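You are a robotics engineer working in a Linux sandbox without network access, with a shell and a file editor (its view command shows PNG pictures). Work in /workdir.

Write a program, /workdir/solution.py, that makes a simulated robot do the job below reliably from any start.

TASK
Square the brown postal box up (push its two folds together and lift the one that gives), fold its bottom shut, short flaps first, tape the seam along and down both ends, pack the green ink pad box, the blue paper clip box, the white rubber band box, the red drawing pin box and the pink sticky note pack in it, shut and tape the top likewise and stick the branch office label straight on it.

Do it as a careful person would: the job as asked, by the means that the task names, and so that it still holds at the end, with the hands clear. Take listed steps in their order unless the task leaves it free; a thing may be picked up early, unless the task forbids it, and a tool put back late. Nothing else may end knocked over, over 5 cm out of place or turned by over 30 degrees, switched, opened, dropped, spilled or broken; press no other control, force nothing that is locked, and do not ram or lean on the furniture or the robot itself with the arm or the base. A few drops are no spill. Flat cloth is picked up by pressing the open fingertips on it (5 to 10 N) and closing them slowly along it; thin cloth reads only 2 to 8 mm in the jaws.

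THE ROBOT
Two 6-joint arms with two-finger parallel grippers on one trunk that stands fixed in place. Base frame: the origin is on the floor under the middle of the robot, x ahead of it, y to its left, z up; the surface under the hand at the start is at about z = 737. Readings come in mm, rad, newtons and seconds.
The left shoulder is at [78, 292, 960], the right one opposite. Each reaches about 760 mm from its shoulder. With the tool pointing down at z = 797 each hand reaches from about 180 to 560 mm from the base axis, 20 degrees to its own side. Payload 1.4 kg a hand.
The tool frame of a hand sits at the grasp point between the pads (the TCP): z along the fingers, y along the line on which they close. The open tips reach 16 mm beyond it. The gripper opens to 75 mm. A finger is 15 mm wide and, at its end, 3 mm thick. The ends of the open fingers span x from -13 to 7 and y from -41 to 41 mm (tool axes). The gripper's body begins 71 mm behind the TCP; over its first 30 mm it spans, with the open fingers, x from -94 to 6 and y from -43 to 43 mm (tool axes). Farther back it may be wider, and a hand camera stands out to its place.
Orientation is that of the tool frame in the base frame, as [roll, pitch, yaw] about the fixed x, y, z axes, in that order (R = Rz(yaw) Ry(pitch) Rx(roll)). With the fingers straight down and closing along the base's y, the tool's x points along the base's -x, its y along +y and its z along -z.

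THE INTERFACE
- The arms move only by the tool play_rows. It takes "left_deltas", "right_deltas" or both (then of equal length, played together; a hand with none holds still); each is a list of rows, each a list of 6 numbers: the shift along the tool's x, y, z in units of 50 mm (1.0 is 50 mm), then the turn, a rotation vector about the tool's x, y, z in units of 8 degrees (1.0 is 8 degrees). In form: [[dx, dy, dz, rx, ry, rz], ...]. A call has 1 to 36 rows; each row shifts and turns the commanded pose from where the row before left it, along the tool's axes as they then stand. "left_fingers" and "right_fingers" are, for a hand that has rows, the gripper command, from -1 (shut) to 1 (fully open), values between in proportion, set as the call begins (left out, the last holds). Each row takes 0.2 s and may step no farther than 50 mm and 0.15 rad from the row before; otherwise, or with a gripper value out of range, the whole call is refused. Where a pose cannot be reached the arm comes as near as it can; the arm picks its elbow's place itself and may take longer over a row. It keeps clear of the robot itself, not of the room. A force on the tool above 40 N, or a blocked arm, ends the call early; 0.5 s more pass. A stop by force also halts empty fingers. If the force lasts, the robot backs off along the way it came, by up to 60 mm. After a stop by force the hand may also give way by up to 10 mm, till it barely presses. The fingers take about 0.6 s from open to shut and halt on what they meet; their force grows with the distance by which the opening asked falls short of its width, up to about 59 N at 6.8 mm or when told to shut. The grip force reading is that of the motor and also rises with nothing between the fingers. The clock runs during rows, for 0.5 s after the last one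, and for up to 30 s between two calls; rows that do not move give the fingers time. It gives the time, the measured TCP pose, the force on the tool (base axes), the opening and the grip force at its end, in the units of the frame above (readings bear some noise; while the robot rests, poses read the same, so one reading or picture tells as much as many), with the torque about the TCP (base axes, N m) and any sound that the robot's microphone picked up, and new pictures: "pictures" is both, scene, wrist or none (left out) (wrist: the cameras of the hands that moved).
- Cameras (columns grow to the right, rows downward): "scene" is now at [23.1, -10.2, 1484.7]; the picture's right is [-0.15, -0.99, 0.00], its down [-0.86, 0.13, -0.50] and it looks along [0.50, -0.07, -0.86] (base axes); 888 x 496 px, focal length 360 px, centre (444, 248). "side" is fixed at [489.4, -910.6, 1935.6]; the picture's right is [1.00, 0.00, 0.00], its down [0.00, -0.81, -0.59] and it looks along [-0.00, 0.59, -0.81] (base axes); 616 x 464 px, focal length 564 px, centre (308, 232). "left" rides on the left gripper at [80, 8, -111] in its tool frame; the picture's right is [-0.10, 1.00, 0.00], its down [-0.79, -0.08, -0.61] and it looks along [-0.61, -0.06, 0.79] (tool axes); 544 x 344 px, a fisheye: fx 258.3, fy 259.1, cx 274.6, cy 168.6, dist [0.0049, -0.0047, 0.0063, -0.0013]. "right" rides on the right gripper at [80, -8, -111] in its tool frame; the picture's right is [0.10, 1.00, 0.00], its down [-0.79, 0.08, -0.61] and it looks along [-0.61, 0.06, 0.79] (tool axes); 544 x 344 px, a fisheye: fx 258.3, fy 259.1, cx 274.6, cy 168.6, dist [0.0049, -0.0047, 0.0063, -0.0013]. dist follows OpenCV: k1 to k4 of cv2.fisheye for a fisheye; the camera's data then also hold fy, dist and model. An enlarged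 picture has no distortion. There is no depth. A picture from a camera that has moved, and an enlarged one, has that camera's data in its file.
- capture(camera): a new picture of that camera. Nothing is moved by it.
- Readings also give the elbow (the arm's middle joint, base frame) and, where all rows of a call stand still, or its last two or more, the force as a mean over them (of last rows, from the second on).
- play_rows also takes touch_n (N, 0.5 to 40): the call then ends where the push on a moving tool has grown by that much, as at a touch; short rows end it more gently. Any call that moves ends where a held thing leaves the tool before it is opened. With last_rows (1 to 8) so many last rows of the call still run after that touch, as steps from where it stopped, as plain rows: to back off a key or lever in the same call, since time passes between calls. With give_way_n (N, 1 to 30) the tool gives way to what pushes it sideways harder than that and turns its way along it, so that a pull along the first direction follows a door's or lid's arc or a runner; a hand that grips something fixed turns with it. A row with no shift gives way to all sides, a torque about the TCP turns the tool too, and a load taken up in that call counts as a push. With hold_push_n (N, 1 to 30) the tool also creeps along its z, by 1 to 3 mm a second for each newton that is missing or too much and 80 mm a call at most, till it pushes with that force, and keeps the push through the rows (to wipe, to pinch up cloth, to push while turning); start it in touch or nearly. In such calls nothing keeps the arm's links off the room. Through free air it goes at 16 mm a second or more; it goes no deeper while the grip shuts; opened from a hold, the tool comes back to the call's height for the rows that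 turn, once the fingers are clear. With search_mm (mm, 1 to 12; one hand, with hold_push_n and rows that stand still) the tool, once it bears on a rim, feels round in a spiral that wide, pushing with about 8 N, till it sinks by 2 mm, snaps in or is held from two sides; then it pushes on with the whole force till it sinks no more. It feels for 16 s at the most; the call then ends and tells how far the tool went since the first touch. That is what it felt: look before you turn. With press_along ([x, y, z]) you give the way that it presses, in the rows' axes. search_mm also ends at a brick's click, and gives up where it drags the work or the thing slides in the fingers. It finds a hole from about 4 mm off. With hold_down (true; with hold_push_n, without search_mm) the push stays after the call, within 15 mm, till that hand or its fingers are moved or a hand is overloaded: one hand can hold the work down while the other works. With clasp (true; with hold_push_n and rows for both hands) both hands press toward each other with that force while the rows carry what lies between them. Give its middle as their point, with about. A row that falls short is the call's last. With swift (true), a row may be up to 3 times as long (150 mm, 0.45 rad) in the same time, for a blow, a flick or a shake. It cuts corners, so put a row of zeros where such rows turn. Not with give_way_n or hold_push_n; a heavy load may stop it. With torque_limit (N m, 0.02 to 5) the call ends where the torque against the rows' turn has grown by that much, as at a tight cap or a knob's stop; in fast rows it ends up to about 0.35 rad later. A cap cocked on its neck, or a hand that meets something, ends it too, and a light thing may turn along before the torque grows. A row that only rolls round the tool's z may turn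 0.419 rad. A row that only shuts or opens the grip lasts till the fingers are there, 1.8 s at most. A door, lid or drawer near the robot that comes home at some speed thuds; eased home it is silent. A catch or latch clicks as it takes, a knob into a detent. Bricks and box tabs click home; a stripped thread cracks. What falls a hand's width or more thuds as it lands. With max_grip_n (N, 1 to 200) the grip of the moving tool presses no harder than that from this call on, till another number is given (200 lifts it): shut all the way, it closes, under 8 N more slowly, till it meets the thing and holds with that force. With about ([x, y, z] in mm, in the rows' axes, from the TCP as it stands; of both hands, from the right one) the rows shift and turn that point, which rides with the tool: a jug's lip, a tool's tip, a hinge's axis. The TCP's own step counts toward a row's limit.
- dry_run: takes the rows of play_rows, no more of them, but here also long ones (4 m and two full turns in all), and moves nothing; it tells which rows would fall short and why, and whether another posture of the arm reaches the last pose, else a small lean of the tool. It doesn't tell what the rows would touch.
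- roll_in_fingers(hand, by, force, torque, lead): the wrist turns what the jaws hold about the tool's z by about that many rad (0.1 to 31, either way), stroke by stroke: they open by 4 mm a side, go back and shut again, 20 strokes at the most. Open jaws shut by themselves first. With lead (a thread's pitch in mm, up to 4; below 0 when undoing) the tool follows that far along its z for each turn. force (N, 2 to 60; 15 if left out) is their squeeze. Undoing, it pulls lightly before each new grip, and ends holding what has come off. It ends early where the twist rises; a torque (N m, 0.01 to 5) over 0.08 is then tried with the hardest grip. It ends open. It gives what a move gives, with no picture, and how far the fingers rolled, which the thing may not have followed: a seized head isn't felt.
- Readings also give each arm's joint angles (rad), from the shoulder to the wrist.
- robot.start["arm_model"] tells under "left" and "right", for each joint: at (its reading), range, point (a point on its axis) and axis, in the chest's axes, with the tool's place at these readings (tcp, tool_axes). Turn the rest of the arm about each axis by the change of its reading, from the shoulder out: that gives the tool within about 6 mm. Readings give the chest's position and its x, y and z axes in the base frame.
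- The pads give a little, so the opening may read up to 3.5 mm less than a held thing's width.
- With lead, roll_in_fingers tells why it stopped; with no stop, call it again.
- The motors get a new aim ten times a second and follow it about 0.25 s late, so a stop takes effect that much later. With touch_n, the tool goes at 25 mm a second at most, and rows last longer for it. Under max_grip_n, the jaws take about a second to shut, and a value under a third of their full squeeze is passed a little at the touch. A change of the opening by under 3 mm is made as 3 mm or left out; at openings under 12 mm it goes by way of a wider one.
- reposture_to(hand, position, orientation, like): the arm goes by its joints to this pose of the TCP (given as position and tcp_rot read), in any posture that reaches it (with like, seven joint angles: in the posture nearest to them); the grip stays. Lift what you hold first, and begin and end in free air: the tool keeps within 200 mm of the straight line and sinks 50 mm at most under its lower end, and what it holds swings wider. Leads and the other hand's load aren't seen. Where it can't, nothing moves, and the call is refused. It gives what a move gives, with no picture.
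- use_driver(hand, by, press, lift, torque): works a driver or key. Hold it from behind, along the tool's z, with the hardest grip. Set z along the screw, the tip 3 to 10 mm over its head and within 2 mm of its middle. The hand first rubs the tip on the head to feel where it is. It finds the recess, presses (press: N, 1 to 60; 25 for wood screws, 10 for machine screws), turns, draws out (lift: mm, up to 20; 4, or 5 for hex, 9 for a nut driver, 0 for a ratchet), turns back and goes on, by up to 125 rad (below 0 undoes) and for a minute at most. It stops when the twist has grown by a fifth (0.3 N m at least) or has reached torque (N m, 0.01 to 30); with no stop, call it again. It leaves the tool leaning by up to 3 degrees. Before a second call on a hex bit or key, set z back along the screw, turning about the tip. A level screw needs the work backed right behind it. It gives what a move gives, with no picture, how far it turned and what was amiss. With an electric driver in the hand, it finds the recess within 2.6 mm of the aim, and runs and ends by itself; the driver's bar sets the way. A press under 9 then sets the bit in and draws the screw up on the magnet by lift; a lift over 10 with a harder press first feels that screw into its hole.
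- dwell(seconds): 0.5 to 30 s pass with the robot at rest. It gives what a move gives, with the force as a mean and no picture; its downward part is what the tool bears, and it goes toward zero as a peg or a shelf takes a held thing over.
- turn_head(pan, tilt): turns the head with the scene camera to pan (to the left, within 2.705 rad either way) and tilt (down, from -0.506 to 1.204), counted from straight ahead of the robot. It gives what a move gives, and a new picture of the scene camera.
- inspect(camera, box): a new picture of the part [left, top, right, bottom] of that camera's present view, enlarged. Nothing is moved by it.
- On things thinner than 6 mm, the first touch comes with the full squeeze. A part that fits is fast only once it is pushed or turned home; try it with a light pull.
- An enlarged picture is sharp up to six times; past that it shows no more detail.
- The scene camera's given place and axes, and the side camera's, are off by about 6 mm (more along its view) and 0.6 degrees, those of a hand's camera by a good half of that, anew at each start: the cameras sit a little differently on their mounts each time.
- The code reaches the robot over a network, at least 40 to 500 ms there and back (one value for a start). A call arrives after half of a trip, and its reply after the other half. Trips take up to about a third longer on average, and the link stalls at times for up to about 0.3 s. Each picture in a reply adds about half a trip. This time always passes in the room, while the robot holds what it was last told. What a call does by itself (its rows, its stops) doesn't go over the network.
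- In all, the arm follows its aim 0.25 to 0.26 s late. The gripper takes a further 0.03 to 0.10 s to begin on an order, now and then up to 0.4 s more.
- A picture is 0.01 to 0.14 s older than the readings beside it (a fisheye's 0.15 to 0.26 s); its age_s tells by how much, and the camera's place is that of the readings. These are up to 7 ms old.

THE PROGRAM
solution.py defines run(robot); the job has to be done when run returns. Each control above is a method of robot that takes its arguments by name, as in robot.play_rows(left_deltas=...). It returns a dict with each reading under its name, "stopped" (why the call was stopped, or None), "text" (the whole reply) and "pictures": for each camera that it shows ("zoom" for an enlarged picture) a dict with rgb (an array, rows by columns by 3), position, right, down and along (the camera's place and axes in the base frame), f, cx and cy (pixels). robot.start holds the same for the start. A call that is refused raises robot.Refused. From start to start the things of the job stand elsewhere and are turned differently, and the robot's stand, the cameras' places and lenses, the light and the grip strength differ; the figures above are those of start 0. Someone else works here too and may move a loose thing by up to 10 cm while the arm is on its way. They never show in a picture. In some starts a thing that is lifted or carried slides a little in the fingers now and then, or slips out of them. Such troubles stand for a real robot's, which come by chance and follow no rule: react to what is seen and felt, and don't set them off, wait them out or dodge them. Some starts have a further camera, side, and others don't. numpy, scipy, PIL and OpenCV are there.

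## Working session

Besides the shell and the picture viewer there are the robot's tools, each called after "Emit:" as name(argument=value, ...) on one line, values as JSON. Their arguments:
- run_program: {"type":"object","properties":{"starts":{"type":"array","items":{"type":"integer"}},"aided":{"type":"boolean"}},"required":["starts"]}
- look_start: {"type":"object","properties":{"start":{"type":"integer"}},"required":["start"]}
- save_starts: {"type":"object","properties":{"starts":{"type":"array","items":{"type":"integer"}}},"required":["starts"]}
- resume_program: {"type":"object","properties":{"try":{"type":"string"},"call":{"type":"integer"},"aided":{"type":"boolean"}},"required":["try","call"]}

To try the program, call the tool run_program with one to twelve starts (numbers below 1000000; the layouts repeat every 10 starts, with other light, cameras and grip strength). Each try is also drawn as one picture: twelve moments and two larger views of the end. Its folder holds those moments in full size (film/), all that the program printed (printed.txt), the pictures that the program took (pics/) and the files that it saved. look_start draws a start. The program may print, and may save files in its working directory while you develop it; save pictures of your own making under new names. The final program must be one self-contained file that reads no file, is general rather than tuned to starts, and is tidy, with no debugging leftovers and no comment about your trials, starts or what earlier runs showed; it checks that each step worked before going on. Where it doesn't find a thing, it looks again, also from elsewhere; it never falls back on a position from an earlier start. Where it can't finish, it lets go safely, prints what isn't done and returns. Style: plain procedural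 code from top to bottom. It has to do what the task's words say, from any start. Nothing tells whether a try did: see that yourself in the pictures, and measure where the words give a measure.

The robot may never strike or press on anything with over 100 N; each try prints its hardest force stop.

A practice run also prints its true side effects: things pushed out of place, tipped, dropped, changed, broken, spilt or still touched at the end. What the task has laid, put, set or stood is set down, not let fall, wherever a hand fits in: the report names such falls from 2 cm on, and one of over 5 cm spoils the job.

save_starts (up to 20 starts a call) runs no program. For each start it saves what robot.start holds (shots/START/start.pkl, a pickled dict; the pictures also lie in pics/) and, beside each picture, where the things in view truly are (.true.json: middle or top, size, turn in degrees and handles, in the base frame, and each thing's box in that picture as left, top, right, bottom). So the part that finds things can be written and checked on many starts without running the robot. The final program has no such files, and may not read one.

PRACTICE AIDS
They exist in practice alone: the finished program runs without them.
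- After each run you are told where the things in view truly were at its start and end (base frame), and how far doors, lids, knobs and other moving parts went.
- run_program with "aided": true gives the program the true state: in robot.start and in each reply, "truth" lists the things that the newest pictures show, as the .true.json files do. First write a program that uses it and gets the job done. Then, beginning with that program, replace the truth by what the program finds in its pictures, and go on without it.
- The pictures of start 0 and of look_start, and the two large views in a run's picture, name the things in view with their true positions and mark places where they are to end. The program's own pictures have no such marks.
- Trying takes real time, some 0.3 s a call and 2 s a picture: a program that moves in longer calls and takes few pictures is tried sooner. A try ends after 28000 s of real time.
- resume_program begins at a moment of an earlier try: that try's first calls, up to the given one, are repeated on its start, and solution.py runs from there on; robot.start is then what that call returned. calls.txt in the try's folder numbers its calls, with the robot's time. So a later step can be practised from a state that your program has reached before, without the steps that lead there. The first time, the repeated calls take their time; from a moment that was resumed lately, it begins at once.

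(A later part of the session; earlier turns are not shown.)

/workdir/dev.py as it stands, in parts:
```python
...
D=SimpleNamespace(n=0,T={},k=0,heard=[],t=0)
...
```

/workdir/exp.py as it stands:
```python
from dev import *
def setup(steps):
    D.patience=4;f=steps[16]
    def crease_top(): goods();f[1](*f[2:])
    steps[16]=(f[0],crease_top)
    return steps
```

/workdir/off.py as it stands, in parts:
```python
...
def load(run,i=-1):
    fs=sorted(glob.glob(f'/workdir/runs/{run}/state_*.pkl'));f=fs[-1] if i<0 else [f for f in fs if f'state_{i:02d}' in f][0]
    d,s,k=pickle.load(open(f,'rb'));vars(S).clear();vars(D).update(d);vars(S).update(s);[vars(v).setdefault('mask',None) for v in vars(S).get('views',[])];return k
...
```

```bash
cd /workdir; sed -n '/== 8/,/== 9/p;/== 21/,$p' runs/102_start24/out.txt | grep -v "find\|stays\|gun gap\|ease" | cut -c1-300
```

```text
== 8 tape_seam call 154 t 449.3
   box [508  80  67  89  50  40  86  89] moved [0 0 0] q 0.32  170    true [ 1.2 -3.5  1.9] yaw+0.4 w=89 bb=40 fb=51 lb=87 rb=86
   line up [-0.1 -0.2  0.4  0.1] [ -5.2   4.2  -4.8 -13.2] q 0.12
181 held [ 0.4 -4.2  1.9] yaw+0.4 w=89 bb=90 fb=90 lb=90 rb=90 | l[-3  3 -3]F[  1  -1 -22] roller x 3 tilt 89
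   leg [  1.  -5. -14.] r   leg [ 1.  1. -3.] r   leg [-1.  1. -3.] rrr185 half [-0.1 -4.4  1.9] yaw+0.3 w=89 bb=90 fb=90 lb=90 rb=90 | l[-3  2 -3]F[  1  -1 -22] r[-1  0 -3]F[-1  1 -6] roller x -1 tilt 90
   leg [-0. -1. -2.] rrr   leg [-5. -5. -0.]    leg [ 1. -1. -5.] snap192 taped [ 2.1 -4.5  1.9] yaw+0.3 w=89 bb=90 fb=90 lb=90 rb=90 | l[ -8 -10   3]F[  0   1 -20] roller x -3 tilt 90
   box [508  80  67  90  89  92  90  90] moved [0 0 0] q 0.24  202    true [ 2.3 -4.1  1.9] yaw+0.6 w=89 bb=90 fb=90 lb=90 rb=90
Trouble with taping the bottom: the tape does not hold the seam from end to end.
202   in tape_seam
203 trouble [ 2.3 -4.2  1.9] yaw+0.5 w=89 bb=90 fb=90 lb=90 rb=90 | 
   box [508  80  67  90  88  88  90  90] moved [0 0 0] q 0.24  207    true [ 2.  -4.3  1.9] yaw+0.5 w=89 bb=90 fb=90 lb=90 rb=90
   line up [0.7 0.3 1.  0. ] [ 0.4 -0.3  1.8  1.4] q 0.17
221 held [ 1.7 -4.4  1.9] yaw+0.6 w=89 bb=90 fb=90 lb=90 rb=90 | l[-14   7  -3]F[  5  -3 -27] roller x -5 tilt 90
   leg [ -1.  -5. -13.] r   leg [ 1.  0. -4.] r   leg [-1.  4. -3.] rrr225 half [ 1.4 -4.5  1.9] yaw+0.5 w=89 bb=90 fb=90 lb=90 rb=90 | l[-14   6  -4]F[  5  -3 -27] r[-4  1 -3]F[-1  0 -6] roller x -1 tilt 91
   leg [-0. -3. -1.] rr   leg [ -6. -10.   0.] r   leg [ 1. -1. -6.] snap232 taped [  3.3 -10.3   1.9] yaw+0.6 w=89 bb=90 fb=90 lb=90 rb=90 | l[ -7 -11   4]F[  0   2 -20] roller x -0 tilt 92
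   box [514  78  67  90  86  87  90  90] moved [ 6 -2  0] q 0.27 OTHER 242    true [ 1.9 -4.   1.9] yaw+0.5 w=89 bb=90 fb=90 lb=90 rb=90
   tape [0 0 1] 1.0 1.4   tape [0 1 0] 0.6 0.7Trouble with taping the bottom: the tape does not hold the seam from end to end.
243   in tape_seam
244 trouble [ 1.9 -4.   1.9] yaw+0.5 w=89 bb=90 fb=90 lb=90 rb=90 | 
   box [513  79  67  90  87  87  90  90] moved [0 0 0] q 0.25  248    true [ 1.8 -4.4  1.9] yaw+0.6 w=89 bb=90 fb=90 lb=90 rb=90
   line up [0.7 0.5 1.  0.2] [-6.2  0.8 -2.   1.2] q 0.16
262 held [ 1.8 -4.3  1.9] yaw+0.6 w=89 bb=90 fb=90 lb=90 rb=90 | l[-14   7  -4]F[  5  -2 -27] roller x 1 tilt 91
   leg [  1.  -2. -16.] r   leg [ 5. -7.  5.] r   leg [ 5. -4.  5.] rrr266 half [ 1.6 -4.3  1.9] yaw+0.6 w=89 bb=90 fb=90 lb=90 rb=90 | l[-14   6  -4]F[  5  -2 -27] r[6 3 5]F[-1  1 -8] roller x 9 tilt 93
   leg [ 4. -4.  5.] rrr   leg [-0.  1. -5.] r   leg [ 2. -2. -7.] snap273 taped [ 1.5 -6.1  1.9] yaw+0.5 w=89 bb=90 fb=90 lb=90 rb=90 | l[-5 -9  4]F[  0   1 -20] roller x 7 tilt 92
   box [516  77  67  90  87  88  90  90] moved [ 2 -1  0] q 0.26 OTHER 282    true [ 1.8 -3.7  1.9] yaw+0.5 w=89 bb=90 fb=90 lb=90 rb=90
   tape [0 0 1] 1.0 1.4   tape [0 1 0] 1.0 1.3== 9 overturn call 283 t 813.4
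== 21 tape_seam call 526 t 1458.0
   line up [0.6 0.5 0.7 0. ] [-10.   -5.    5.    4.5] q 0.00
545 held [ 1.8 -5.   2.1] yaw+0.3 w=90 fb=90 lb=89 bt=90 ft=89 lt=90 | l[-3  6 -3]F[  0  -1 -22] roller x 2 tilt 89
   leg [-1. -4. -9.] rsnapr   leg [-0. -1. -3.] r   leg [-2.  1. -2.] rrr549 half [ 1.8 -4.9  2.1] yaw+0.3 w=89 fb=90 lb=89 bt=90 ft=90 lt=90 | l[-3  6 -3]F[  1  -1 -22] r[-2 -2 -2]F[-1  1 -7] roller x 0 tilt 90
   leg [-3. -3. -2.] rrr   leg [-7. -4. -1.]    leg [-3. -0. -5.] snaprsnap556 taped [ 1.8 -4.9  2.2] yaw+0.3 w=89 fb=90 lb=89 bt=90 ft=90 lt=90 rt=90 | l[ -9 -10   6]F[  0   0 -21] roller x 3 tilt 90
   box [531  62  66  90  85  86  90  90] moved [0 0 0] q 0.28  566    true [ 1.6 -4.6  2.1] yaw+0.2 w=89 bb=90 lb=89 bt=90 ft=90 lt=90 rt=90
Trouble with taping the top: the tape does not hold the seam from end to end.
566   in tape_seam
567 trouble [ 1.6 -4.6  2.1] yaw+0.2 w=89 bb=90 lb=89 bt=90 ft=90 lt=90 rt=90 | 
   box [530  62  66  90  84  81  90  90] moved [-1  0  0] q 0.27  571    true [ 1.7 -5.1  2.1] yaw+0.3 w=89 bb=90 lb=89 bt=90 ft=90 lt=90 rt=90
   line up [0.8 0.3 1.  0. ] [-10.   -1.2   5.    6.5] q 0.04
586 held [ 1.7 -5.1  2.1] yaw+0.3 w=89 fb=90 lb=89 bt=90 ft=90 lt=90 | l[-18  11  -4]F[  6  -4 -30] roller x -2 tilt 90
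   leg [-1. -5. -9.] rsnapr   leg [ 0.  1. -3.] r   leg [-3.  3. -3.] rrr590 half [ 1.7 -5.1  2.1] yaw+0.3 w=89 fb=90 lb=89 bt=90 ft=90 lt=90 | l[-18  11  -4]F[  7  -4 -30] r[-4 -1 -3]F[-1  1 -6] roller x -7 tilt 90
   leg [-23.  17. -29.] rrTrouble with taping the top: the tape gun's roller has left its way.
594   in tape_seam lay_strip roll_along
595 trouble [  1.7 -11.9   2.2] yaw+0.4 w=89 fb=90 lb=89 bt=90 ft=90 lt=90 rt=90 | l[ 5 -2  3]F[ -1   0 -20] r[-25 -15 -29]F[ 0  0 -4] roller x -39 tilt 81
   box [536  59  66  90  84  74  90  90] moved [ 6 -3  0] q 0.31  605    true [ 2.1 -5.   2.2] yaw+0.4 w=89 bb=90 fb=90 lb=89 bt=90 ft=90 lt=90 rt=90
   line up [1.  0.3 1.  0.1] [-9.5  1.2  2.8  8.1] q 0.11
620 held [ 2.  -4.9  2. ] yaw+0.4 w=89 fb=90 lb=89 bt=90 ft=90 lt=90 | l[-18  11  -4]F[  6  -4 -30] roller x 1 tilt 91
   leg [-2. -4. -8.] rsnapr   leg [-2.  1. -4.] r   leg [-3.  3. -3.] rrr624 half [ 2.  -4.9  2. ] yaw+0.4 w=89 fb=90 lb=89 bt=90 ft=90 lt=90 | l[-18  10  -4]F[  7  -4 -29] r[-4 -1 -3]F[-1  1 -7] roller x -3 tilt 90
   leg [-3. -2. -1.] rr   leg [-10.  -9.  -0.] r   leg [-1. -1. -3.] snaprsnaprsnaprsnap631 taped [  1.9 -10.4   2.2] yaw+0.5 w=89 fb=90 lb=89 bt=90 ft=90 lt=90 rt=90 | l[-9 -7  5]F[  1   0 -22] roller x -0 tilt 91
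   box [542  57  66  90  84  74  90  90] moved [ 6 -2  0] q 0.31 OTHER 641    true [ 1.3 -4.4  2.1] yaw+0.4 w=89 bb=90 lb=89 bt=90 ft=90 lt=90 rt=90
Trouble with taping the top: the tape does not hold the seam from end to end.
641   in tape_seam
642 trouble [ 1.3 -4.3  2.1] yaw+0.3 w=89 bb=90 lb=89 bt=90 ft=90 lt=90 rt=90 | 
ENOUGH Error
heard 271:r 272:snap 546:rsnapr 547:r 548:rrr 553:rrr 555:snaprsnap 587:rsnapr 588:r 589:rrr 591:r 594:rr 598:snap 621:rsnapr 622:r 623:rrr 625:r 628:rr 629:r 630:snaprsnaprsnaprsnap
```

```bash
cd /workdir; cat src/50_fit.py src/55_things.py
```

```text
# ---------------------------------------------------------------- fitting shapes to the edges in pictures

DIRECTIONS = 12
SPREADS = (7, 3, 0)  # pixels by which an edge may be missed, from the rough search to the fine one


def arm_mask(view):
    """Which pixels show an arm, or nothing."""
    if view.mask is not None:
        return view.mask
    height, width = view.rgb.shape[:2]
    rays = sight(view, np.mgrid[2:width:4, 2:height:4].T - 0.5) @ view.R.T
    mask = np.zeros(rays.shape[:2], bool)
    for hand, (centres, radii) in zip(HANDS, view.covers):
        if hand == view.camera:
            centres = (centres - view.meant.p) @ view.meant.R @ view.tool.R.T + view.tool.p
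        reach = norm(centres[0] - view.p)
        apart = reach > radii + 25
        mask |= (rays @ unit(centres[0, apart] - view.p).T > np.sqrt(1 - ((radii + 3) / reach)[apart] ** 2)).any(-1)
    rim = cv2.dilate(cv2.erode((view.rgb.max(-1) < 4).astype(np.uint8), np.ones((5, 5))), np.ones((15, 15)))
    view.mask = (cv2.resize(mask.astype(np.uint8), (width, height)) | rim) > 0
    return view.mask


def edge_maps(view):
    """For each spread and direction, how much each pixel speaks for an edge (above 0) or against one."""
    tone = cv2.GaussianBlur(np.log(view.rgb + np.float32(15)), (0, 0), 1.1)
    slope = {order: cv2.Sobel(tone, -1, *order, scale=sum(order) / 8) for order in ((1, 0), (0, 1), (2, 0), (1, 1), (0, 2))}
    steps = []
    for angle in np.arange(DIRECTIONS) * 180 / DIRECTIONS:
        c, s, (v, u) = float(cos(angle)), float(sin(angle)), np.mgrid[-5:6, -5:6]
        streak = np.exp(-(u * c + v * s) ** 2 / 30 - (v * c - u * s) ** 2 / 0.5)
        step = cv2.filter2D(slope[0, 1] * c - slope[1, 0] * s, -1, streak)
        line = cv2.filter2D(slope[0, 2] * c * c - slope[1, 1] * 2 * c * s + slope[2, 0] * s * s, -1, streak)
        steps.append(np.sqrt(cv2.transform(step * step + 2.5 * line * line, np.ones((1, 3)))))
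    peak = cv2.dilate(np.max(steps, 0), np.ones((5, 5))) + 1e-6
    shown = ~arm_mask(view)
    grain = 2 * np.percentile(peak[shown], 35) if shown.any() else 1
    clear = (np.array(steps) / peak) ** 3 * peak**2 / (peak**2 + grain**2) * shown
    maps = []
    for spread in SPREADS:
        disc = cv2.getStructuringElement(cv2.MORPH_ELLIPSE, (spread + 1 + spread % 2,) * 2)
        layers = np.array([cv2.GaussianBlur(cv2.dilate(layer, disc), (0, 0), 0.5 + spread / 3) for layer in clear])
        maps.append(((layers - cv2.blur(layers.mean(0), (31, 31)) - 0.1) * shown).astype(np.float32))
    return maps


def placed(faces, values):
    """Shapes set down at the x, y, z and yaw that begin each row of values."""
    turns = turn(Z, values[:, 3:4]).transpose(0, 2, 1)
    return (faces.reshape(len(faces), -1, 3) @ turns + values[:, None, :3]).reshape(len(values), *faces.shape[1:])


def hidden(view, points, faces):
    """Which points lie behind one of the rectangular faces."""
    sides = faces[:, [1, 3]] - faces[:, :1]
    normal = unit(np.cross(sides[:, 0], sides[:, 1]))
    rays = unit(points - view.p)[..., None, :]
    depth = dot(faces[:, 0] - view.p, normal) / (dot(rays, normal) + 1e-9)
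    shares = dot((view.p + rays * depth[..., None] - faces[:, 0])[..., None, :], sides) / dot(sides, sides)
    return ((abs(shares - 0.5) < 0.52).all(-1) & (depth > 0) & (depth < norm(points - view.p)[..., None] - 8)).any(-1)


def edge_support(views, maps, shape, around, count):
    """A measure of how well the edges of a shape, as far as they show at the values around, lie on the pictures' edges."""
    shares = ((np.arange(count) + 0.5) / count)[:, None]

    def edges(values):
        faces = placed(shape(values[:, 4:]), values)
        return faces, faces.reshape(len(faces), -1, 1, 3), (np.roll(faces, 1, 2) - faces).reshape(len(faces), -1, 1, 3)

    faces, starts, runs = edges(around[None])
    points = (starts + runs * shares)[0]
    weights = [~hidden(view, points, faces[0]) * norm(runs[0]) for view in views]

    def support(values):
        _, starts, runs = edges(values)
        total = seen = 0
        for view, layers, weight in zip(views, maps, weights):
            used = weight.any(1)
            pixels = project(view, starts[:, used] + runs[:, used] * shares)
            layer = np.round(azimuth(np.gradient(pixels, axis=2)) * DIRECTIONS / 180) % DIRECTIONS
            inside = (pixels[..., 1] > 0) & (pixels[..., 1] < layers.shape[1] - 1)
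            pixels[..., 1] += layer * layers.shape[1]
            marks = sample(layers.reshape(-1, layers.shape[2]), pixels.reshape(len(values), -1, 2)) * inside.reshape(len(values), -1)
            total, seen = total + marks @ weight[used].ravel(), seen + (marks != 0) @ weight[used].ravel()
        return total / count, total / (seen + 100 * count)

    return support


# The support is summed over all edges that should show, and the quality is its mean.
Fit = namedtuple("Fit", "values support quality")


def fit(views, shape, guess, leeway, tries=6000):
    """The values (x, y, z, yaw, then the shape's own) within guess +- leeway that fit best, and how well they fit."""
    random = np.random.default_rng(0)
    maps = list(zip(*[edge_maps(view) for view in views]))
    stride = np.minimum(leeway / 2, np.r_[6, 6, 4, 3, [8] * (len(guess) - 4)])
    pool = guess + leeway * random.uniform(-1, 1, (tries, len(guess))) * random.choice([0.15, 0.4, 1, 1], (tries, 1))
    pool = pool[np.argsort(-edge_support(views, maps[0], shape, guess, 4)(pool)[0])]
    results = []
    while len(pool) and len(results) < 6:
        values, sway = pool[0], stride
        pool = pool[(abs(pool - values)[:, :4] > 2 * stride[:4] + 1).any(1)]
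        for spread in (0, 1, 2):
            support = edge_support(views, maps[spread], shape, values, 5 + 2 * spread)
            for _ in range(4):
                trials = np.clip(values + sway * random.normal(size=(70, len(guess))), guess - leeway, guess + leeway)
                elite = trials[np.argsort(-support(trials)[0])[:8]]
                values, sway = elite.mean(0), (sway + elite.std(0)) / 2
        results.append(Fit(values, *np.ravel(support(values[None]))))
    return max(results, key=lambda result: result.support)
# ---------------------------------------------------------------- finding the things

def block(x, y, length, width, bottom, top):
    """The top and the sides of an upright block."""
    lid = vec(x, y, top) + np.array([(-1, -1, 0), (1, -1, 0), (1, 1, 0), (-1, 1, 0)]) * vec(length, width, 0) / 2
    drop = (top - bottom) * Z
    return [lid] + [np.array([a, b, b - drop, a - drop]) for a, b in zip(lid, np.roll(lid, 1, 0)) if top > bottom]


def circle(centre, radius):
    return centre + 1.02 * radius * level(np.arange(0, 360, 30))


def ring(centre, radius):
    """A thin ring, as faces."""
    inner, outer = circle(centre, radius - 0.3), circle(centre, radius + 0.3)
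    return [np.array([inner[i - 1], inner[i], outer[i], outer[i - 1]]) for i in range(len(inner))]


# A thing in its own frame: its tint, the patches that have this tint, its faces and the blocks that it fills.
# A tint is log(red / green) and log(blue / green) less those of the table's wood.
Thing = namedtuple("Thing", "name tint patches faces blocks")
RED, WHITE = (0.72, 0.24), (-0.18, 0.28)


def packet(name, tint, length, width, height):
    faces = block(0, 0, length, width, 0, height)
    return Thing(name, tint, faces[:1], faces, [(0, 0, length, width, 0, height)])


GREEN_BOX = packet("green ink pad box", (-0.8, -0.08), 84, 52, 22)
BLUE_BOX = packet("blue paper clip box", (-0.52, 0.76), 72, 46, 26)
WHITE_BOX = packet("white rubber band box", WHITE, 70, 48, 30)
RED_BOX = packet("red drawing pin box", RED, 60, 44, 28)
PINK_PACK = packet("pink sticky note pack", (0.27, 0.46), 52, 40, 32)
GOODS = (GREEN_BOX, BLUE_BOX, WHITE_BOX, RED_BOX, PINK_PACK)
BOARD_HEIGHT = 8
HUB, HANDLE = vec(36.5, 8.5, 54), (-93.5, -17.7, 120, 20, 12, 46)
GUN = Thing("tape gun", RED, [circle(HUB, 36), block(*HANDLE)[0]], block(*HANDLE) + ring(HUB, 36) + ring(HUB, 54),
            [HANDLE, *[(36.5, 8.5, *size, 0, 56) for size in ((106, 50), (86, 86), (50, 106))], (115, -35, 76, 54, 0, 56)])
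LABEL_HEIGHT, FEEDER = 75, (26, 0, 118, 120, 0, 74)
LABEL_FACES = block(0, 0, 114, 76, LABEL_HEIGHT, LABEL_HEIGHT)
LABEL = Thing("branch office label", WHITE, LABEL_FACES, LABEL_FACES, [FEEDER, (0, 0, 114, 76, 70, 76)])


RIGID, WALLS, FLAPS = np.zeros(5), vec(1, 0, 0, 0, 0), vec(0, 1, 1, 1, 1)


def carton(lying, lower_flaps):
    """The postal box's shape, long side along y. Its values: the walls' angle, then the near, far, right and left upper flaps'."""
    def faces(values):
        shear, near, far, right, left = values.T[..., None]
        slant = 150 * (sin(shear) * X - cos(shear) * Y)
        first = 110 * Y - (75 * X + 0 * slant if lying else slant / 2)
        corners = [first, first - 220 * Y, first - 220 * Y + slant, first + slant]
        quads = []
        for a, b, rim, upper_flap in zip(corners, corners[1:] + corners[:1], (45.5, 41.5) * 2, (near, right, far, left)):
            run = unit(b - a)
            inward = np.cross(Z, run)
            a, b = a - 2.5 * inward, b - 2.5 * inward
            quads.append((a - rim * Z, b - rim * Z, b + rim * Z, a + rim * Z))
            for up, angle in ((Z, upper_flap), (-Z, lower_flaps)):
                flap = 76 * (cos(angle) * up + sin(angle) * inward)
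                hinge = a + rim * up + 2.5 * run, b + rim * up - 2.5 * run
                quads.append((*hinge, hinge[1] + flap, hinge[0] + flap))
        quads = np.array(quads).transpose(2, 0, 1, 3)
        return quads @ turn(Y, 90) + 78.5 * Z if lying else quads + (47.3 if lower_flaps else 121.5) * Z
    return faces


def spot_on(place, point):
    """A point of a thing's own frame in the base frame; a place is x, y, z and yaw."""
    return place[:3] + point @ turn(Z, place[3]).T


def aim_on(place, aim):
    """An aim of a thing's own frame in the base frame."""
    c, s = cos(place[3]), sin(place[3])
    R = np.array([(c, -s, 0), (s, c, 0), (0, 0, 1)])
    return Aim(place[:3] + R @ aim.p, R @ aim.R, R @ aim.force, aim.at, aim.gap)


def paths_on(place, paths):
    return {hand: [aim_on(place, aim) for aim in aims] for hand, aims in paths.items()}


def solids_of(blocks, place):
    return [Solid(spot_on(place, vec(x, y, (bottom + top) / 2)), turn(Z, place[3]), vec(length, width, top - bottom) / 2)
            for x, y, length, width, bottom, top in blocks]


def note(thing, place):
    S.place[thing.name], S.solids[thing.name] = place, solids_of(thing.blocks, place)


def extent(box):
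    """The least and the greatest corner of the postal box, in its own frame."""
    corners = carton(box.lying, box.lower_flaps)(box.angles[None]).reshape(-1, 3)
    return corners.min(0), corners.max(0)


def box_solid(box):
    low, high = extent(box)
    return solids_of([(*(low + high)[:2] / 2, *(high - low)[:2], low[2], high[2])], box.place)[0]


def note_box(**changes):
    """Record the postal box's place, stance or angles, and the room that it now takes."""
    vars(S.box).update(changes)
    S.solids["box"] = [box_solid(S.box)]


def behind_box(view, points):
    """Which points the postal box hides, if its place is known."""
    if "box" not in S.solids:
        return np.zeros(points.shape[:-1], bool)
    return hidden(view, points, placed(carton(S.box.lying, S.box.lower_flaps)(S.box.angles[None]), S.box.place[None])[0])


def tints(view):
    """Each pixel's tint and, third, its brightness, all against the wood and card in the picture."""
    tone = cv2.transform(np.log(cv2.blur(view.rgb, (3, 3)) + np.float32(10)), np.array([(1, -1, 0), (0, -1, 1), [1 / 3] * 3]))
    wood = (abs(tone[..., 0] - 0.2) < 0.13) & (abs(tone[..., 1] + 0.33) < 0.18)
    return tone - (np.median(tone[wood], 0) if wood.any() else np.float32([0.19, -0.32, 4.85]))


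def likeness(view, tint):
    """How much each pixel looks like a tint, from 0 to 1."""
    tone = tints(view)
    if tint == WHITE:
        return np.exp(-(norm(tone[..., :2] - tint) / 0.13) ** 2) * np.clip(3 * tone[..., 2] + 0.7, 0, 1)
    strength = np.clip(tone[..., :2] @ tint / dot(vec(*tint), tint), 0.65, 1.4)
    return np.exp(-(norm(tone[..., :2] - strength[..., None] * tint) / 0.16) ** 2)


def best_views(views, point, count):
    """The views that show most of what is round a point, and largest."""
    def worth(view):
        pixels = project(view, circle(point, 35)[None])
        shown = sample(np.float32(~arm_mask(view)), pixels) * ~behind_box(view, circle(point, 35))
        return shown.mean() ** 3 * cv2.contourArea(np.float32(pixels[0])) ** 0.5
    chosen = sorted(views, key=worth)[-count:]
    return [view for view in chosen if worth(view) >= 0.15 * worth(chosen[-1])]


def find(thing, views, near, reach, rise=3):
    """The place of a thing within reach of a point on its ground, or None if the pictures do not show it."""
    cell = max(2, reach // 170)
    steps = np.arange(-reach - 170, reach + 170, cell)
    grid = near + steps[:, None, None] * Y + steps[:, None] * X
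    raised = grid + np.mean([patch[0, 2] for patch in thing.patches]) * Z
    votes = seen = 0
    for view in views:
        shown = ~arm_mask(view)
        laid = sample(np.float32(np.dstack([likeness(view, thing.tint) * shown, shown])), project(view, raised))
        steepness = unit(view.p - raised)[..., 2] ** 2 * ~behind_box(view, raised)
        votes, seen = votes + laid[..., 0] * steepness, seen + laid[..., 1] * steepness
    votes = np.float32(votes / (seen + 0.05))
    best, guess = 0.25, None
    for yaw in range(-180, 180, 6) if thing is GUN else range(-90, 90, 6):
        inside = np.zeros((170 // cell * 2 + 1,) * 2, np.float32)
        for patch in thing.patches:
            cv2.fillConvexPoly(inside, np.int32((patch @ turn(Z, -yaw))[:, :2] / cell + len(inside) / 2), 1)
        around = cv2.dilate(inside, np.ones((12 // cell * 2 + 1,) * 2)) - inside
        match = cv2.filter2D(votes, -1, inside / inside.sum() - around / around.sum()) * (norm(grid - near) <= reach)
        if match.max() > best:
            best, guess = match.max(), np.r_[grid.reshape(-1, 3)[match.argmax()], yaw]
    if guess is None:
        return None
    chosen = best_views(views, spot_on(guess, thing.patches[0].mean(0)), 5)
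    place, _, quality = fit(chosen, lambda values: np.array([thing.faces]), guess, vec(5 + rise, 5 + rise, rise, 7), 300)
    if thing is LABEL:  # which end overhangs is told by how it lay before
        before = S.place.get(LABEL.name, np.zeros(4))[3]
        place[3] = before + wrap(place[3] - before, 180)
    print("   find", thing.name[:5], place, "m %.2f q %.2f" % (best, quality)) if rise < 10 or best < .45 or quality < .25 else None  # DEV
    return place if quality > 0.12 else None


def look_at(points, reach, attempt=0, swings=None):
    """Pictures of a point for each hand in points, swung outward round it by one of its swings; further attempts give others."""
    aims = {hand: [S.arm[hand].aim if S.arm[hand].load else resting(hand)] for hand in HANDS if hand not in points}

    def plan(hand, dip, swing, roll, back):
        heading = azimuth(points[hand] - SHOULDER[hand]) + (0, 25, -25)[attempt % 3] + SIDE[hand] * swing
        return rate({**aims, hand: [looking_at(points[hand], reach + back + 40 * attempt, heading, dip, heading + 180 + SIDE[hand] * roll)]})
    for hand in points:
        choices = by_preference((66, 58, 50, 42, 34, 26), (swings or {}).get(hand, (0, -15, 15, -30, 30)), (0, -30, 30), (0, 40, 80))
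        aims = feasible(easiest((plan(hand, *choice) for choice in choices), enough=15)).paths
    return look_from({hand: aims[hand][0] for hand in points})


def look_for(thing, hand):
    """Find a thing anew near where it was last seen, from several sides if need be."""
    last = S.place[thing.name]
    for attempt in range(3):
        views = look_at({hand: last[:3] + 40 * Z}, 290, attempt) + [close_up("scene", last[:3], 240)]
        place = find(thing, views, last[:3], 130 + 60 * attempt)
        if place is not None and norm(place - last) > 20:  # it may have left the board, so its height is taken anew
            views += look_at({hand: place[:3] + 40 * Z}, 250, 1 + attempt % 2)
            place = find(thing, views, np.r_[place[:2], S.table + BOARD_HEIGHT / 2 * (thing in GOODS)], 30, rise=6)
        if place is not None:
            return note(thing, place)
    raise Failed(f"the {thing.name} was not found")


def fit_box(views, leeway, reach=110, spin=30, others=()):
    """Fit the postal box to the pictures, as it is noted or in one of the other stances; leeway is that of its angles."""
    fits = [(fit(views, carton(box.lying, box.lower_flaps), np.r_[S.box.place[:2], S.table, S.box.place[3], box.angles],
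                 np.r_[reach, reach, 3, spin, leeway], int(reach * spin * 2)), box) for box in (S.box, *others)]
    (values, _, quality), box = max(fits, key=lambda pair: pair[0].support)
    print("   box", values[[0, 1, 3, 4, 5, 6, 7, 8]].round().astype(int), "moved", (values[:4] - S.box.place)[[0, 1, 3]].round().astype(int), "q %.2f" % quality, "OTHER" * (box is not S.box), end=" ")  # DEV
    if quality > 0.13:
        note_box(place=vec(*values[:2], S.table, values[3]), angles=values[4:], lying=box.lying, lower_flaps=box.lower_flaps)
    return quality > 0.13


def look_at_box(leeway=RIGID, hands=HANDS, others=()):
    """Find the postal box anew, from several sides if need be, unless it has only just been seen."""
    if S.box_seen is S.reply:
        return
    for attempt in range(3):
        middle = S.solids["box"][0].centre
        views = look_at({hand: middle for hand in hands}, 380, attempt)
        if fit_box(views + [close_up("scene", middle, 240)], leeway, 110 + 30 * attempt, 30 + 20 * attempt, others):
            S.box_seen = S.reply
            return
    raise Failed("the postal box was not found as it should stand")


def card_solid(points):
    """The leaning instruction card, from the spots that stand high over the table."""
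    points = points[(points[:, 2] > S.table + 90) & (points[:, 0] > 450)]
    if len(points) < 20:
        return S.solids["card"]
    trios = np.random.default_rng(0).choice(points, (300, 3))
    normals = unit(np.cross(trios[:, 1] - trios[:, 0], trios[:, 2] - trios[:, 0]) + 1e-6)
    on_plane = abs(dot(points - trios[:, :1], normals[:, None])) < 6
    points = points[on_plane[on_plane.sum(1).argmax()]]
    R = axes(np.linalg.svd(points - points.mean(0))[2][2], Z)
    low, high = (points @ R).min(0) - vec(130, 30, 3), (points @ R).max(0) + vec(30, 30, 3)
    face = Solid(R @ (low + high) / 2, R, (high - low) / 2)
    back = R[:, 2] * np.sign(R[0, 2])
    return [face._replace(centre=face.centre + 60 * back, half=face.half + 60 * Z)]


def survey():
    """Look round with both hands, calibrate, and find everything on the table."""
    views = []
    for angles in SURVEY:
        poses = {hand: posture(hand, vec(*angles)) for hand in HANDS}
        views += look_from({hand: Aim(pose.p, pose.R, at=NIL) for hand, pose in poses.items()})
        if angles[1] < 0:  # with the arms drawn back, the scene camera sees most
            views += [close_up("scene", WORK_AREA + side * Y, 300) for side in (-250, 250)]
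    S.views = views  # DEV
    take_stock(views, calibrate(views))


def take_stock(views, points):
    """Find the table, the things of the job and what stands round them in the survey's pictures."""
    low = points[abs(points[:, 2] - WORK_AREA[2] - 10) < 60, 2]
    ground = np.r_[WORK_AREA[:2], np.percentile(low, 7) - BOARD_HEIGHT]
    for thing in (GREEN_BOX, BLUE_BOX, PINK_PACK, RED_BOX, WHITE_BOX, GUN, LABEL):
        known = [S.place[good.name][:3] for good in GOODS if good.name in S.place]
        near, reach = (np.mean(known, 0), 220) if known and thing in GOODS else (ground + BOARD_HEIGHT * Z * (thing in GOODS), 680)
        place = find(thing, views, near, reach, rise=12)
        if place is None:
            raise Failed(f"the {thing.name} was not found")
        note(thing, place)
    S.table = np.median([S.place[good.name][2] - BOARD_HEIGHT for good in GOODS] + 2 * [S.place[GUN.name][2], S.place[LABEL.name][2]])
    S.solids["card"] = card_solid(points)
    goods = np.array([S.place[good.name] for good in GOODS])
    board = np.r_[goods[:, :2].mean(0), S.table, np.median(goods[:, 3])]
    S.solids["wall"] = solids_of([(0, 410, 2000, 400, -500, 1000)], board)  # the room may end not far beyond the goods
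    S.box = SimpleNamespace(place=vec(*(0.6 * board + 0.4 * S.place[GUN.name])[:3], 0), lying=True, lower_flaps=0, angles=2 * WALLS)
    if not fit_box(best_views(views, S.box.place[:3] - 75 * Y, 5), RIGID, 200, 45):
        raise Failed("the flat postal box was not found")
    note_homes()


def note_homes():
    S.home, S.gun_home = np.r_[spot_on(S.box.place, -75 * Y), S.box.place[3]], None
    # What lies on the table shows how far it reaches at least.
    feet = [spot_on(S.box.place, carton(True, 0)(S.box.angles[None]).reshape(-1, 3))]
    feet += [spot_on(S.place[thing.name], np.vstack(thing.faces)) for thing in GOODS + (GUN, LABEL)]
    S.table_top = cv2.convexHull(np.float32(np.vstack(feet)[:, :2]))
```

```bash
cd /workdir; cat vf.py; cat dev.py; ls runs/102_start21 | head -50; ls runs/102_start21/pics | wc -l
```

```text
"""python3 vf.py run fitnumbers... : draws the fit on its views"""
from off import *
ims=[]
for n in sys.argv[2:]:
    views,a,S.box,S.table,D.T,D.n=pickle.load(open(glob.glob(f'runs/{sys.argv[1]}*/fit_{int(n):03d}.pkl')[0],'rb'));S.solids={}
    job.fit_box(views,*a);print(boxline())
    faces=placed(carton(S.box.lying,S.box.lower_flaps)(S.box.angles[None]),S.box.place[None])[0]
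    for v in views:
        im=v.rgb.copy();im[arm_mask(v)]//=2
        for f in faces:
            P=np.concatenate([np.linspace(f[i],f[(i+1)%4],14) for i in range(4)]);P=P[~hidden(v,P,faces)]
            for p in project(v,P[None])[0] if len(P) else []: cv2.circle(im,tuple(int(x) for x in p.clip(-9999,9999)),1+im.shape[1]//700,(0,255,0),-1)
        ims.append(cv2.resize(im,(int(im.shape[1]*300/im.shape[0]),300)))
sheet(ims,3)
"""dev harness: runs job.STEPS with truth logging, state pickles (auto resume) and hooks from exp.py"""
import sys,os,glob,pickle,contextlib,traceback,shutil,time,copy
import job
from job import *
from PIL import Image
np.set_printoptions(precision=1,suppress=True,linewidth=220)
D=SimpleNamespace(n=0,T={},k=0,heard=[],t=0)
class Proxy:
    def __init__(s,r): s.r=r;s.start=r.start;s.Refused=r.Refused
    def __getattr__(s,name):
        def f(**k):
            r=getattr(s.r,name)(**k);D.n+=1;note(r)
            if r.get('stopped'): print(D.n,'STOPPED',r['stopped'])
            odd=[l for l in r['text'].split('\n') if 'reach' in l or 'short' in l or 'clear' in l]
            if odd: print(D.n,'TEXT',odd)
            if r.get('heard'): D.heard.append((D.n,r['heard']))
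            return r
        return f
def note(r):
    if 'time_s' in r: D.t=r['time_s'];D.m=D.n
    for t in r.get('truth',[]) or []: D.T[t['name'].replace('brown postal box ','')]=dict(t,n=D.n)
def save(i):
    pickle.dump((vars(D),{k:v for k,v in vars(S).items() if k!='robot' and (k!='views' or i==1)},i),open(f'state_{i:02d}_{D.n}_t{D.t}.pkl','wb'))
def main(robot):
    import exp
    P=Proxy(robot);first=0;t=robot.start.get('time_s',1)
    if t>0:
        fs=[f for f in glob.glob('/workdir/runs/*/state_*_t*.pkl') if abs(float(f.split('_t')[-1][:-4])-t)<.06]
        for f in sorted(fs,key=os.path.getmtime)[::-1]:
            d,s,first=pickle.load(open(f,'rb'))
            if 'left_position' not in robot.start or norm(vec(*s['reply']['left_position'])-robot.start['left_position'])<3: break
        vars(D).update(d);D.n=getattr(D,'m',D.n-1);S.box_seen=None;S.heard='';S.rubbing=None;S.squeeze=18;S.random=np.random.default_rng(0);vars(S).update(s);S.robot=P;D.k=0;print('resumed',f)
    else: note(robot.start);D.first=robot.start['pictures'];job.begin(P)
    steps=exp.setup(list(job.STEPS))
    for i,(name,fn,*a) in enumerate(steps):
        if i<first: continue
        if i>first: save(i)
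        print(f'== {i} {fn.__name__} call {getattr(D,"m",D.n)} t {D.t}')
        if not job.carried_out(name,fn,*a): return print('GAVE UP')
    save(len(steps));print('== end call',D.m,'t',D.t)
def run(robot):
    shutil.copy('/workdir/exp.py','exp.txt');shutil.copy('/workdir/job.py','job.txt')
    with open('out.txt','w',buffering=1) as f, contextlib.redirect_stdout(f):
        try: main(robot)
        except SystemError: print('ENOUGH Error')
        except Exception: print(D.n,D.t,''.join(traceback.format_exc().splitlines(True)[7:])[-400:])
        if D.heard: print('heard',*[f"{n}:{str(h).replace(', ','').replace('rip','r')}" for n,h in D.heard][-20:])
PARTS={'brown postal box':('centre',(0,0,-76.7)),'back wall':('centre',(0,0,76.7)),'right wall':('centre',(111.7,0,0)),'left wall':('centre',(-111.7,0,0))}
for _e,_s in (('bottom',-1),('top',1)):
    PARTS.update({f'front {_e} flap':('pivot',(0,45.5*_s,-76.7)),f'back {_e} flap':('pivot',(0,45.5*_s,76.7)),f'right {_e} flap':('pivot',(111.7,41.5*_s,0)),f'left {_e} flap':('pivot',(-111.7,41.5*_s,0))})
def boxpose(age=2):
    k=[n for n in PARTS if n in D.T and D.T[n]['n']>=D.n-age and PARTS[n][0] in D.T[n]]
    if len(k)<3: return None
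    th=shear();a=np.array([PARTS[n][1] for n in k],float);b=np.array([D.T[n][PARTS[n][0]] for n in k])
    h=np.clip(a[:,2]+75,0,150);e=a[:,0]-np.clip(a[:,0],-110,110);a[:,0]+=h*cos(th)+e*(sin(th)-1);a[:,2]+=h*(sin(th)-1)-e*cos(th)
    R=Rotation.align_vectors(b-b.mean(0),a-a.mean(0))[0].as_matrix()
    return b.mean(0)-R@a.mean(0),R
def shear():
    c=[(D.T[n]['n'],180-D.T[n]['now'] if n=='back wall' else D.T[n]['now']) for n in('back wall','left wall','right wall') if n in D.T];return max(c)[1] if c else 90
def boxline(age=2):
    o=''.join(' '+''.join(w[0] for w in n.split()[:2])+'=%d'%D.T[n]['now'] for n in sorted(D.T,key=lambda n:n.split()[::-1]) if 'flap' in n and D.T[n]['n']>=D.n-age and abs(D.T[n]['now'])>2.5);b=boxpose(age)
    if not b: return '?'+o
    d=(b[0]-S.box.place[:3]-middle(S.box)*Z)@turn(Z,S.box.place[3]);tilt=np.degrees(np.arccos(min(1,abs(b[1][2]).max())))
    return '%s yaw%+.1f'%(d,wrap(azimuth(b[1][:,0])+90-S.box.place[3],180))+(' TILT%.0f'%tilt if tilt>1.5 else '')+' w=%d'%shear()+o
def snap(name,point=None,radius=170,cam=None):
    pics=D.first;cam=cam or('side' if 'side' in pics else 'scene');point=S.box.place[:3]+(middle(S.box)+25)*Z if point is None else point
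    if cam=='side' and cam not in S.view: S.view[cam]=view_of(pics[cam],cam)
    v=job.close_up(cam,point,radius);Image.fromarray(v.rgb).save(f'{D.n:03d}_{name.replace(" ","_")}.png');return v
def goods():
    b=boxpose(9)
    if b: print('  goods',*[f"{g.name[:2]}{((D.T[g.name]['centre']-b[0])@turn(Z,S.box.place[3])+vec(0,0,47.3)).round().astype(int)}" for g in GOODS if norm(D.T[g.name]['centre']-b[0])<130])
def trace(name):
    if not D.trace: return
    snap(name);print(D.n,name,boxline(0),'|',*[f'{h[0]}{(feel(h).p-S.arm[h].aim.p).round().astype(int)}F{feel(h).force.round().astype(int)}' for h in HANDS if norm(S.arm[h].aim.force)>0],roller() if S.arm['right'].load else '')
def troubled():
    D.k+=1;print(D.n,'  in',*[f.name for f in traceback.extract_tb(sys.exc_info()[2])[1:]]);trace('trouble')
    if D.k>getattr(D,'patience',3): raise SystemError('enough')
job.troubled=troubled;job.trace=trace;D.trace=True
_fit_box=job.fit_box
def fit_box(views,*a):
    before=copy.deepcopy(S.box);r=_fit_box(views,*a)
    if hasattr(S,'robot'):
        print(D.n,'   true',boxline());pickle.dump((views,a,before,S.table,copy.deepcopy(D.T),D.n),open(f'fit_{D.n:03d}.pkl','wb'))
    return r
job.fit_box=fit_box
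job.Slot.__new__.__defaults__=(0,)
def roller():
    g=D.T.get('red tape gun');b=boxpose(0)
    if not g or g['n']<D.n or not b: return ''
    ax=b[1][:,2]*np.sign(b[1][:,2]@level(S.box.place[3]));c=(g['centre']-b[0])@ax;h=(g['handles'][0]-b[0])@ax
    return 'roller x %.0f tilt %d'%(c+(c-h)*1.5,g['tilt'])
038_35.png
041_98.png
043_alone.png
045_over.png
054_raised.png
067_push.png
081_push.png
090_short.png
094_rolled.png
102_near.png
112_held.png
115_far.png
125_carried.png
136_carried.png
171_held.png
175_half.png
182_taped.png
193_trouble.png
211_held.png
215_half.png
222_taped.png
233_trouble.png
250_held.png
254_half.png
261_taped.png
272_trouble.png
283_carried.png
293_carried.png
309_held.png
313_half.png
320_taped.png
329_trouble.png
calls.txt
exp.txt
film
film.png
fit_014.pkl
fit_016.pkl
fit_018.pkl
fit_021.pkl
fit_023.pkl
fit_048.pkl
fit_050.pkl
fit_058.pkl
fit_060.pkl
fit_072.pkl
fit_074.pkl
fit_086.pkl
fit_088.pkl
fit_106.pkl
376
```

```bash
cd /workdir; cat off.py; python3 vf.py 102_start21 192 197; ls -t v | head -3
```

```text
"""offline helpers"""
import sys,glob,os;sys.path.insert(0,'/workdir')
from dev import *
import dev,job
def load(run,i=-1):
    fs=sorted(glob.glob(f'/workdir/runs/{run}/state_*.pkl'));f=fs[-1] if i<0 else [f for f in fs if f'state_{i:02d}' in f][0]
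    d,s,k=pickle.load(open(f,'rb'));vars(S).clear();vars(D).update(d);vars(S).update(s);[vars(v).setdefault('mask',None) for v in vars(S).get('views',[])];return k
def sheet(ims,cols,name='a',w=None):
    ims=[cv2.resize(i,(w,int(i.shape[0]*w/i.shape[1])),interpolation=cv2.INTER_AREA) if w else i for i in ims]
    H=max(i.shape[0] for i in ims);W=max(i.shape[1] for i in ims);M=np.zeros((H*-(-len(ims)//cols),W*cols,3),np.uint8)
    for k,i in enumerate(ims): M[k//cols*H:k//cols*H+i.shape[0],k%cols*W:k%cols*W+i.shape[1]]=i if i.ndim==3 else i[...,None]
    Image.fromarray(M).save(f'/workdir/v/{name}.png')
def patch_views():
    V=S.views
    for i,v in enumerate(V):
        if hasattr(v,'covers'): continue
        k=(i if v.camera!='scene' else 10)//2*2;v.covers=[cover(h,V[k+j].q[None]) for j,h in enumerate(HANDS)]
        if v.camera!='scene': v.meant=posture(v.camera,v.q)
def draw(v,shape,values,im=None,col=(0,255,255),crop=0):
    im=v.rgb.copy() if im is None else im;F=placed(shape(values[None,4:]),values[None])[0]
    P=F.reshape(-1,1,3)+(np.roll(F,1,1)-F).reshape(-1,1,3)*np.linspace(0,1,12)[:,None];u=project(v,P)[~hidden(v,P,F)]
    for p in u.round().astype(int): cv2.circle(im,tuple(map(int,p)),0 if v.bend is not None else 1,col,-1)
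    if crop:
        c=(u.max(0)+u.min(0))/2;s=crop/(np.ptp(u,axis=0).max()*1.25+10);im=cv2.warpAffine(im,np.c_[np.eye(2)*s,crop/2-c*s],(crop,crop))
    return im
   box [500  76  70  89  54  43  95  89] moved [ 3 -1  0] q 0.27 OTHER [ 1.6 -4.8  0.9] yaw+0.0 w=89 bb=90 fb=90 lb=90 rb=90
   box [500  77  70  89  47  43  95  89] moved [0 0 0] q 0.29  [ 1.3 -5.3  0.9] yaw+0.0 w=89 bb=90 fb=90 lb=90 rb=90
a.png
dry.pkl
A9.pkl
```

View /workdir/v/a.png

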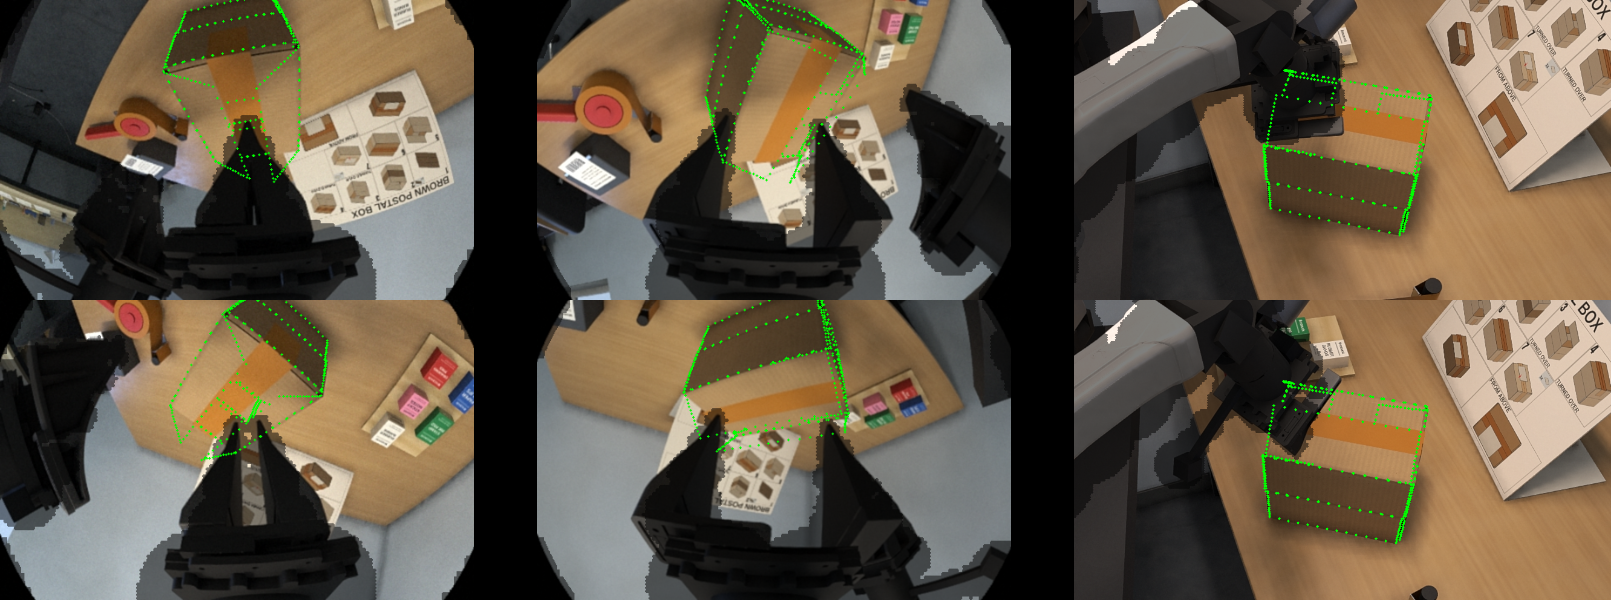

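```bash
cd /workdir; cat full.py; grep -n "def resisting" -A8 src/*.py; grep -n "def astray" -A5 src/*.py; grep -n "def moved" -A5 src/*.py; python3 - <<'EOF'
from off import *
load('102_start24',8)
print(D.T['red tape gun'])
print([k for k in D.T])
EOF
```

```text
from dev import *
def setup(steps):
    D.patience=4;f=steps[16]
    def crease_top(): goods();f[1](*f[2:])
    steps[16]=(f[0],crease_top)
    return steps
src/64_fold.py:102:def resisting(aim, pushes):
src/64_fold.py-103-    """An aim held against the level part of the other hand's pushes."""
src/64_fold.py-104-    return [pushing(aim, aim.force - push.force * (X + Y)) for push in pushes]
src/64_fold.py-105-
src/64_fold.py-106-
src/64_fold.py-107-def astray(*hands):
src/64_fold.py-108-    """How far the hands are from their aims at the most."""
src/64_fold.py-109-    return max(norm(feel(hand).p - S.arm[hand].aim.p) for hand in hands)
src/64_fold.py-110-
src/64_fold.py:107:def astray(*hands):
src/64_fold.py-108-    """How far the hands are from their aims at the most."""
src/64_fold.py-109-    return max(norm(feel(hand).p - S.arm[hand].aim.p) for hand in hands)
src/64_fold.py-110-
src/64_fold.py-111-
src/64_fold.py-112-def crease_short_flap(pusher, holder):
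src/62_carry.py:13:def moved(box, place, tip=0):
src/62_carry.py-14-    """The box as it will be at another place, tipped away from the robot by 0, 90 or 180 degrees."""
src/62_carry.py-15-    box = SimpleNamespace(**{**vars(box), "place": place})
src/62_carry.py-16-    if tip and not box.lying:
src/62_carry.py-17-        box.lower_flaps, box.angles = 90, 90 * WALLS
src/62_carry.py-18-    box.lying ^= tip == 90
{'name': 'red tape gun', 'centre': [603.0, -110.0, 771.0], 'size': [307.0, 125.0, 58.0], 'yaw': 15.0, 'tilt': 0, 'foot_top_z': [742.0, 800.0], 'handles': [[517.0, -150.0, 771.0]], 'n': 132}
['brown postal box', 'green ink pad box', 'inside', 'blue paper clip box', 'white rubber band box', 'red drawing pin box', 'pink sticky note pack', 'branch office label', 'back bottom flap', 'goods board', 'left bottom flap', 'front bottom flap', 'back wall', 'left wall', 'red tape gun', 'right bottom flap', 'back top flap', 'front top flap', 'left top flap', 'right wall', 'right top flap']
```

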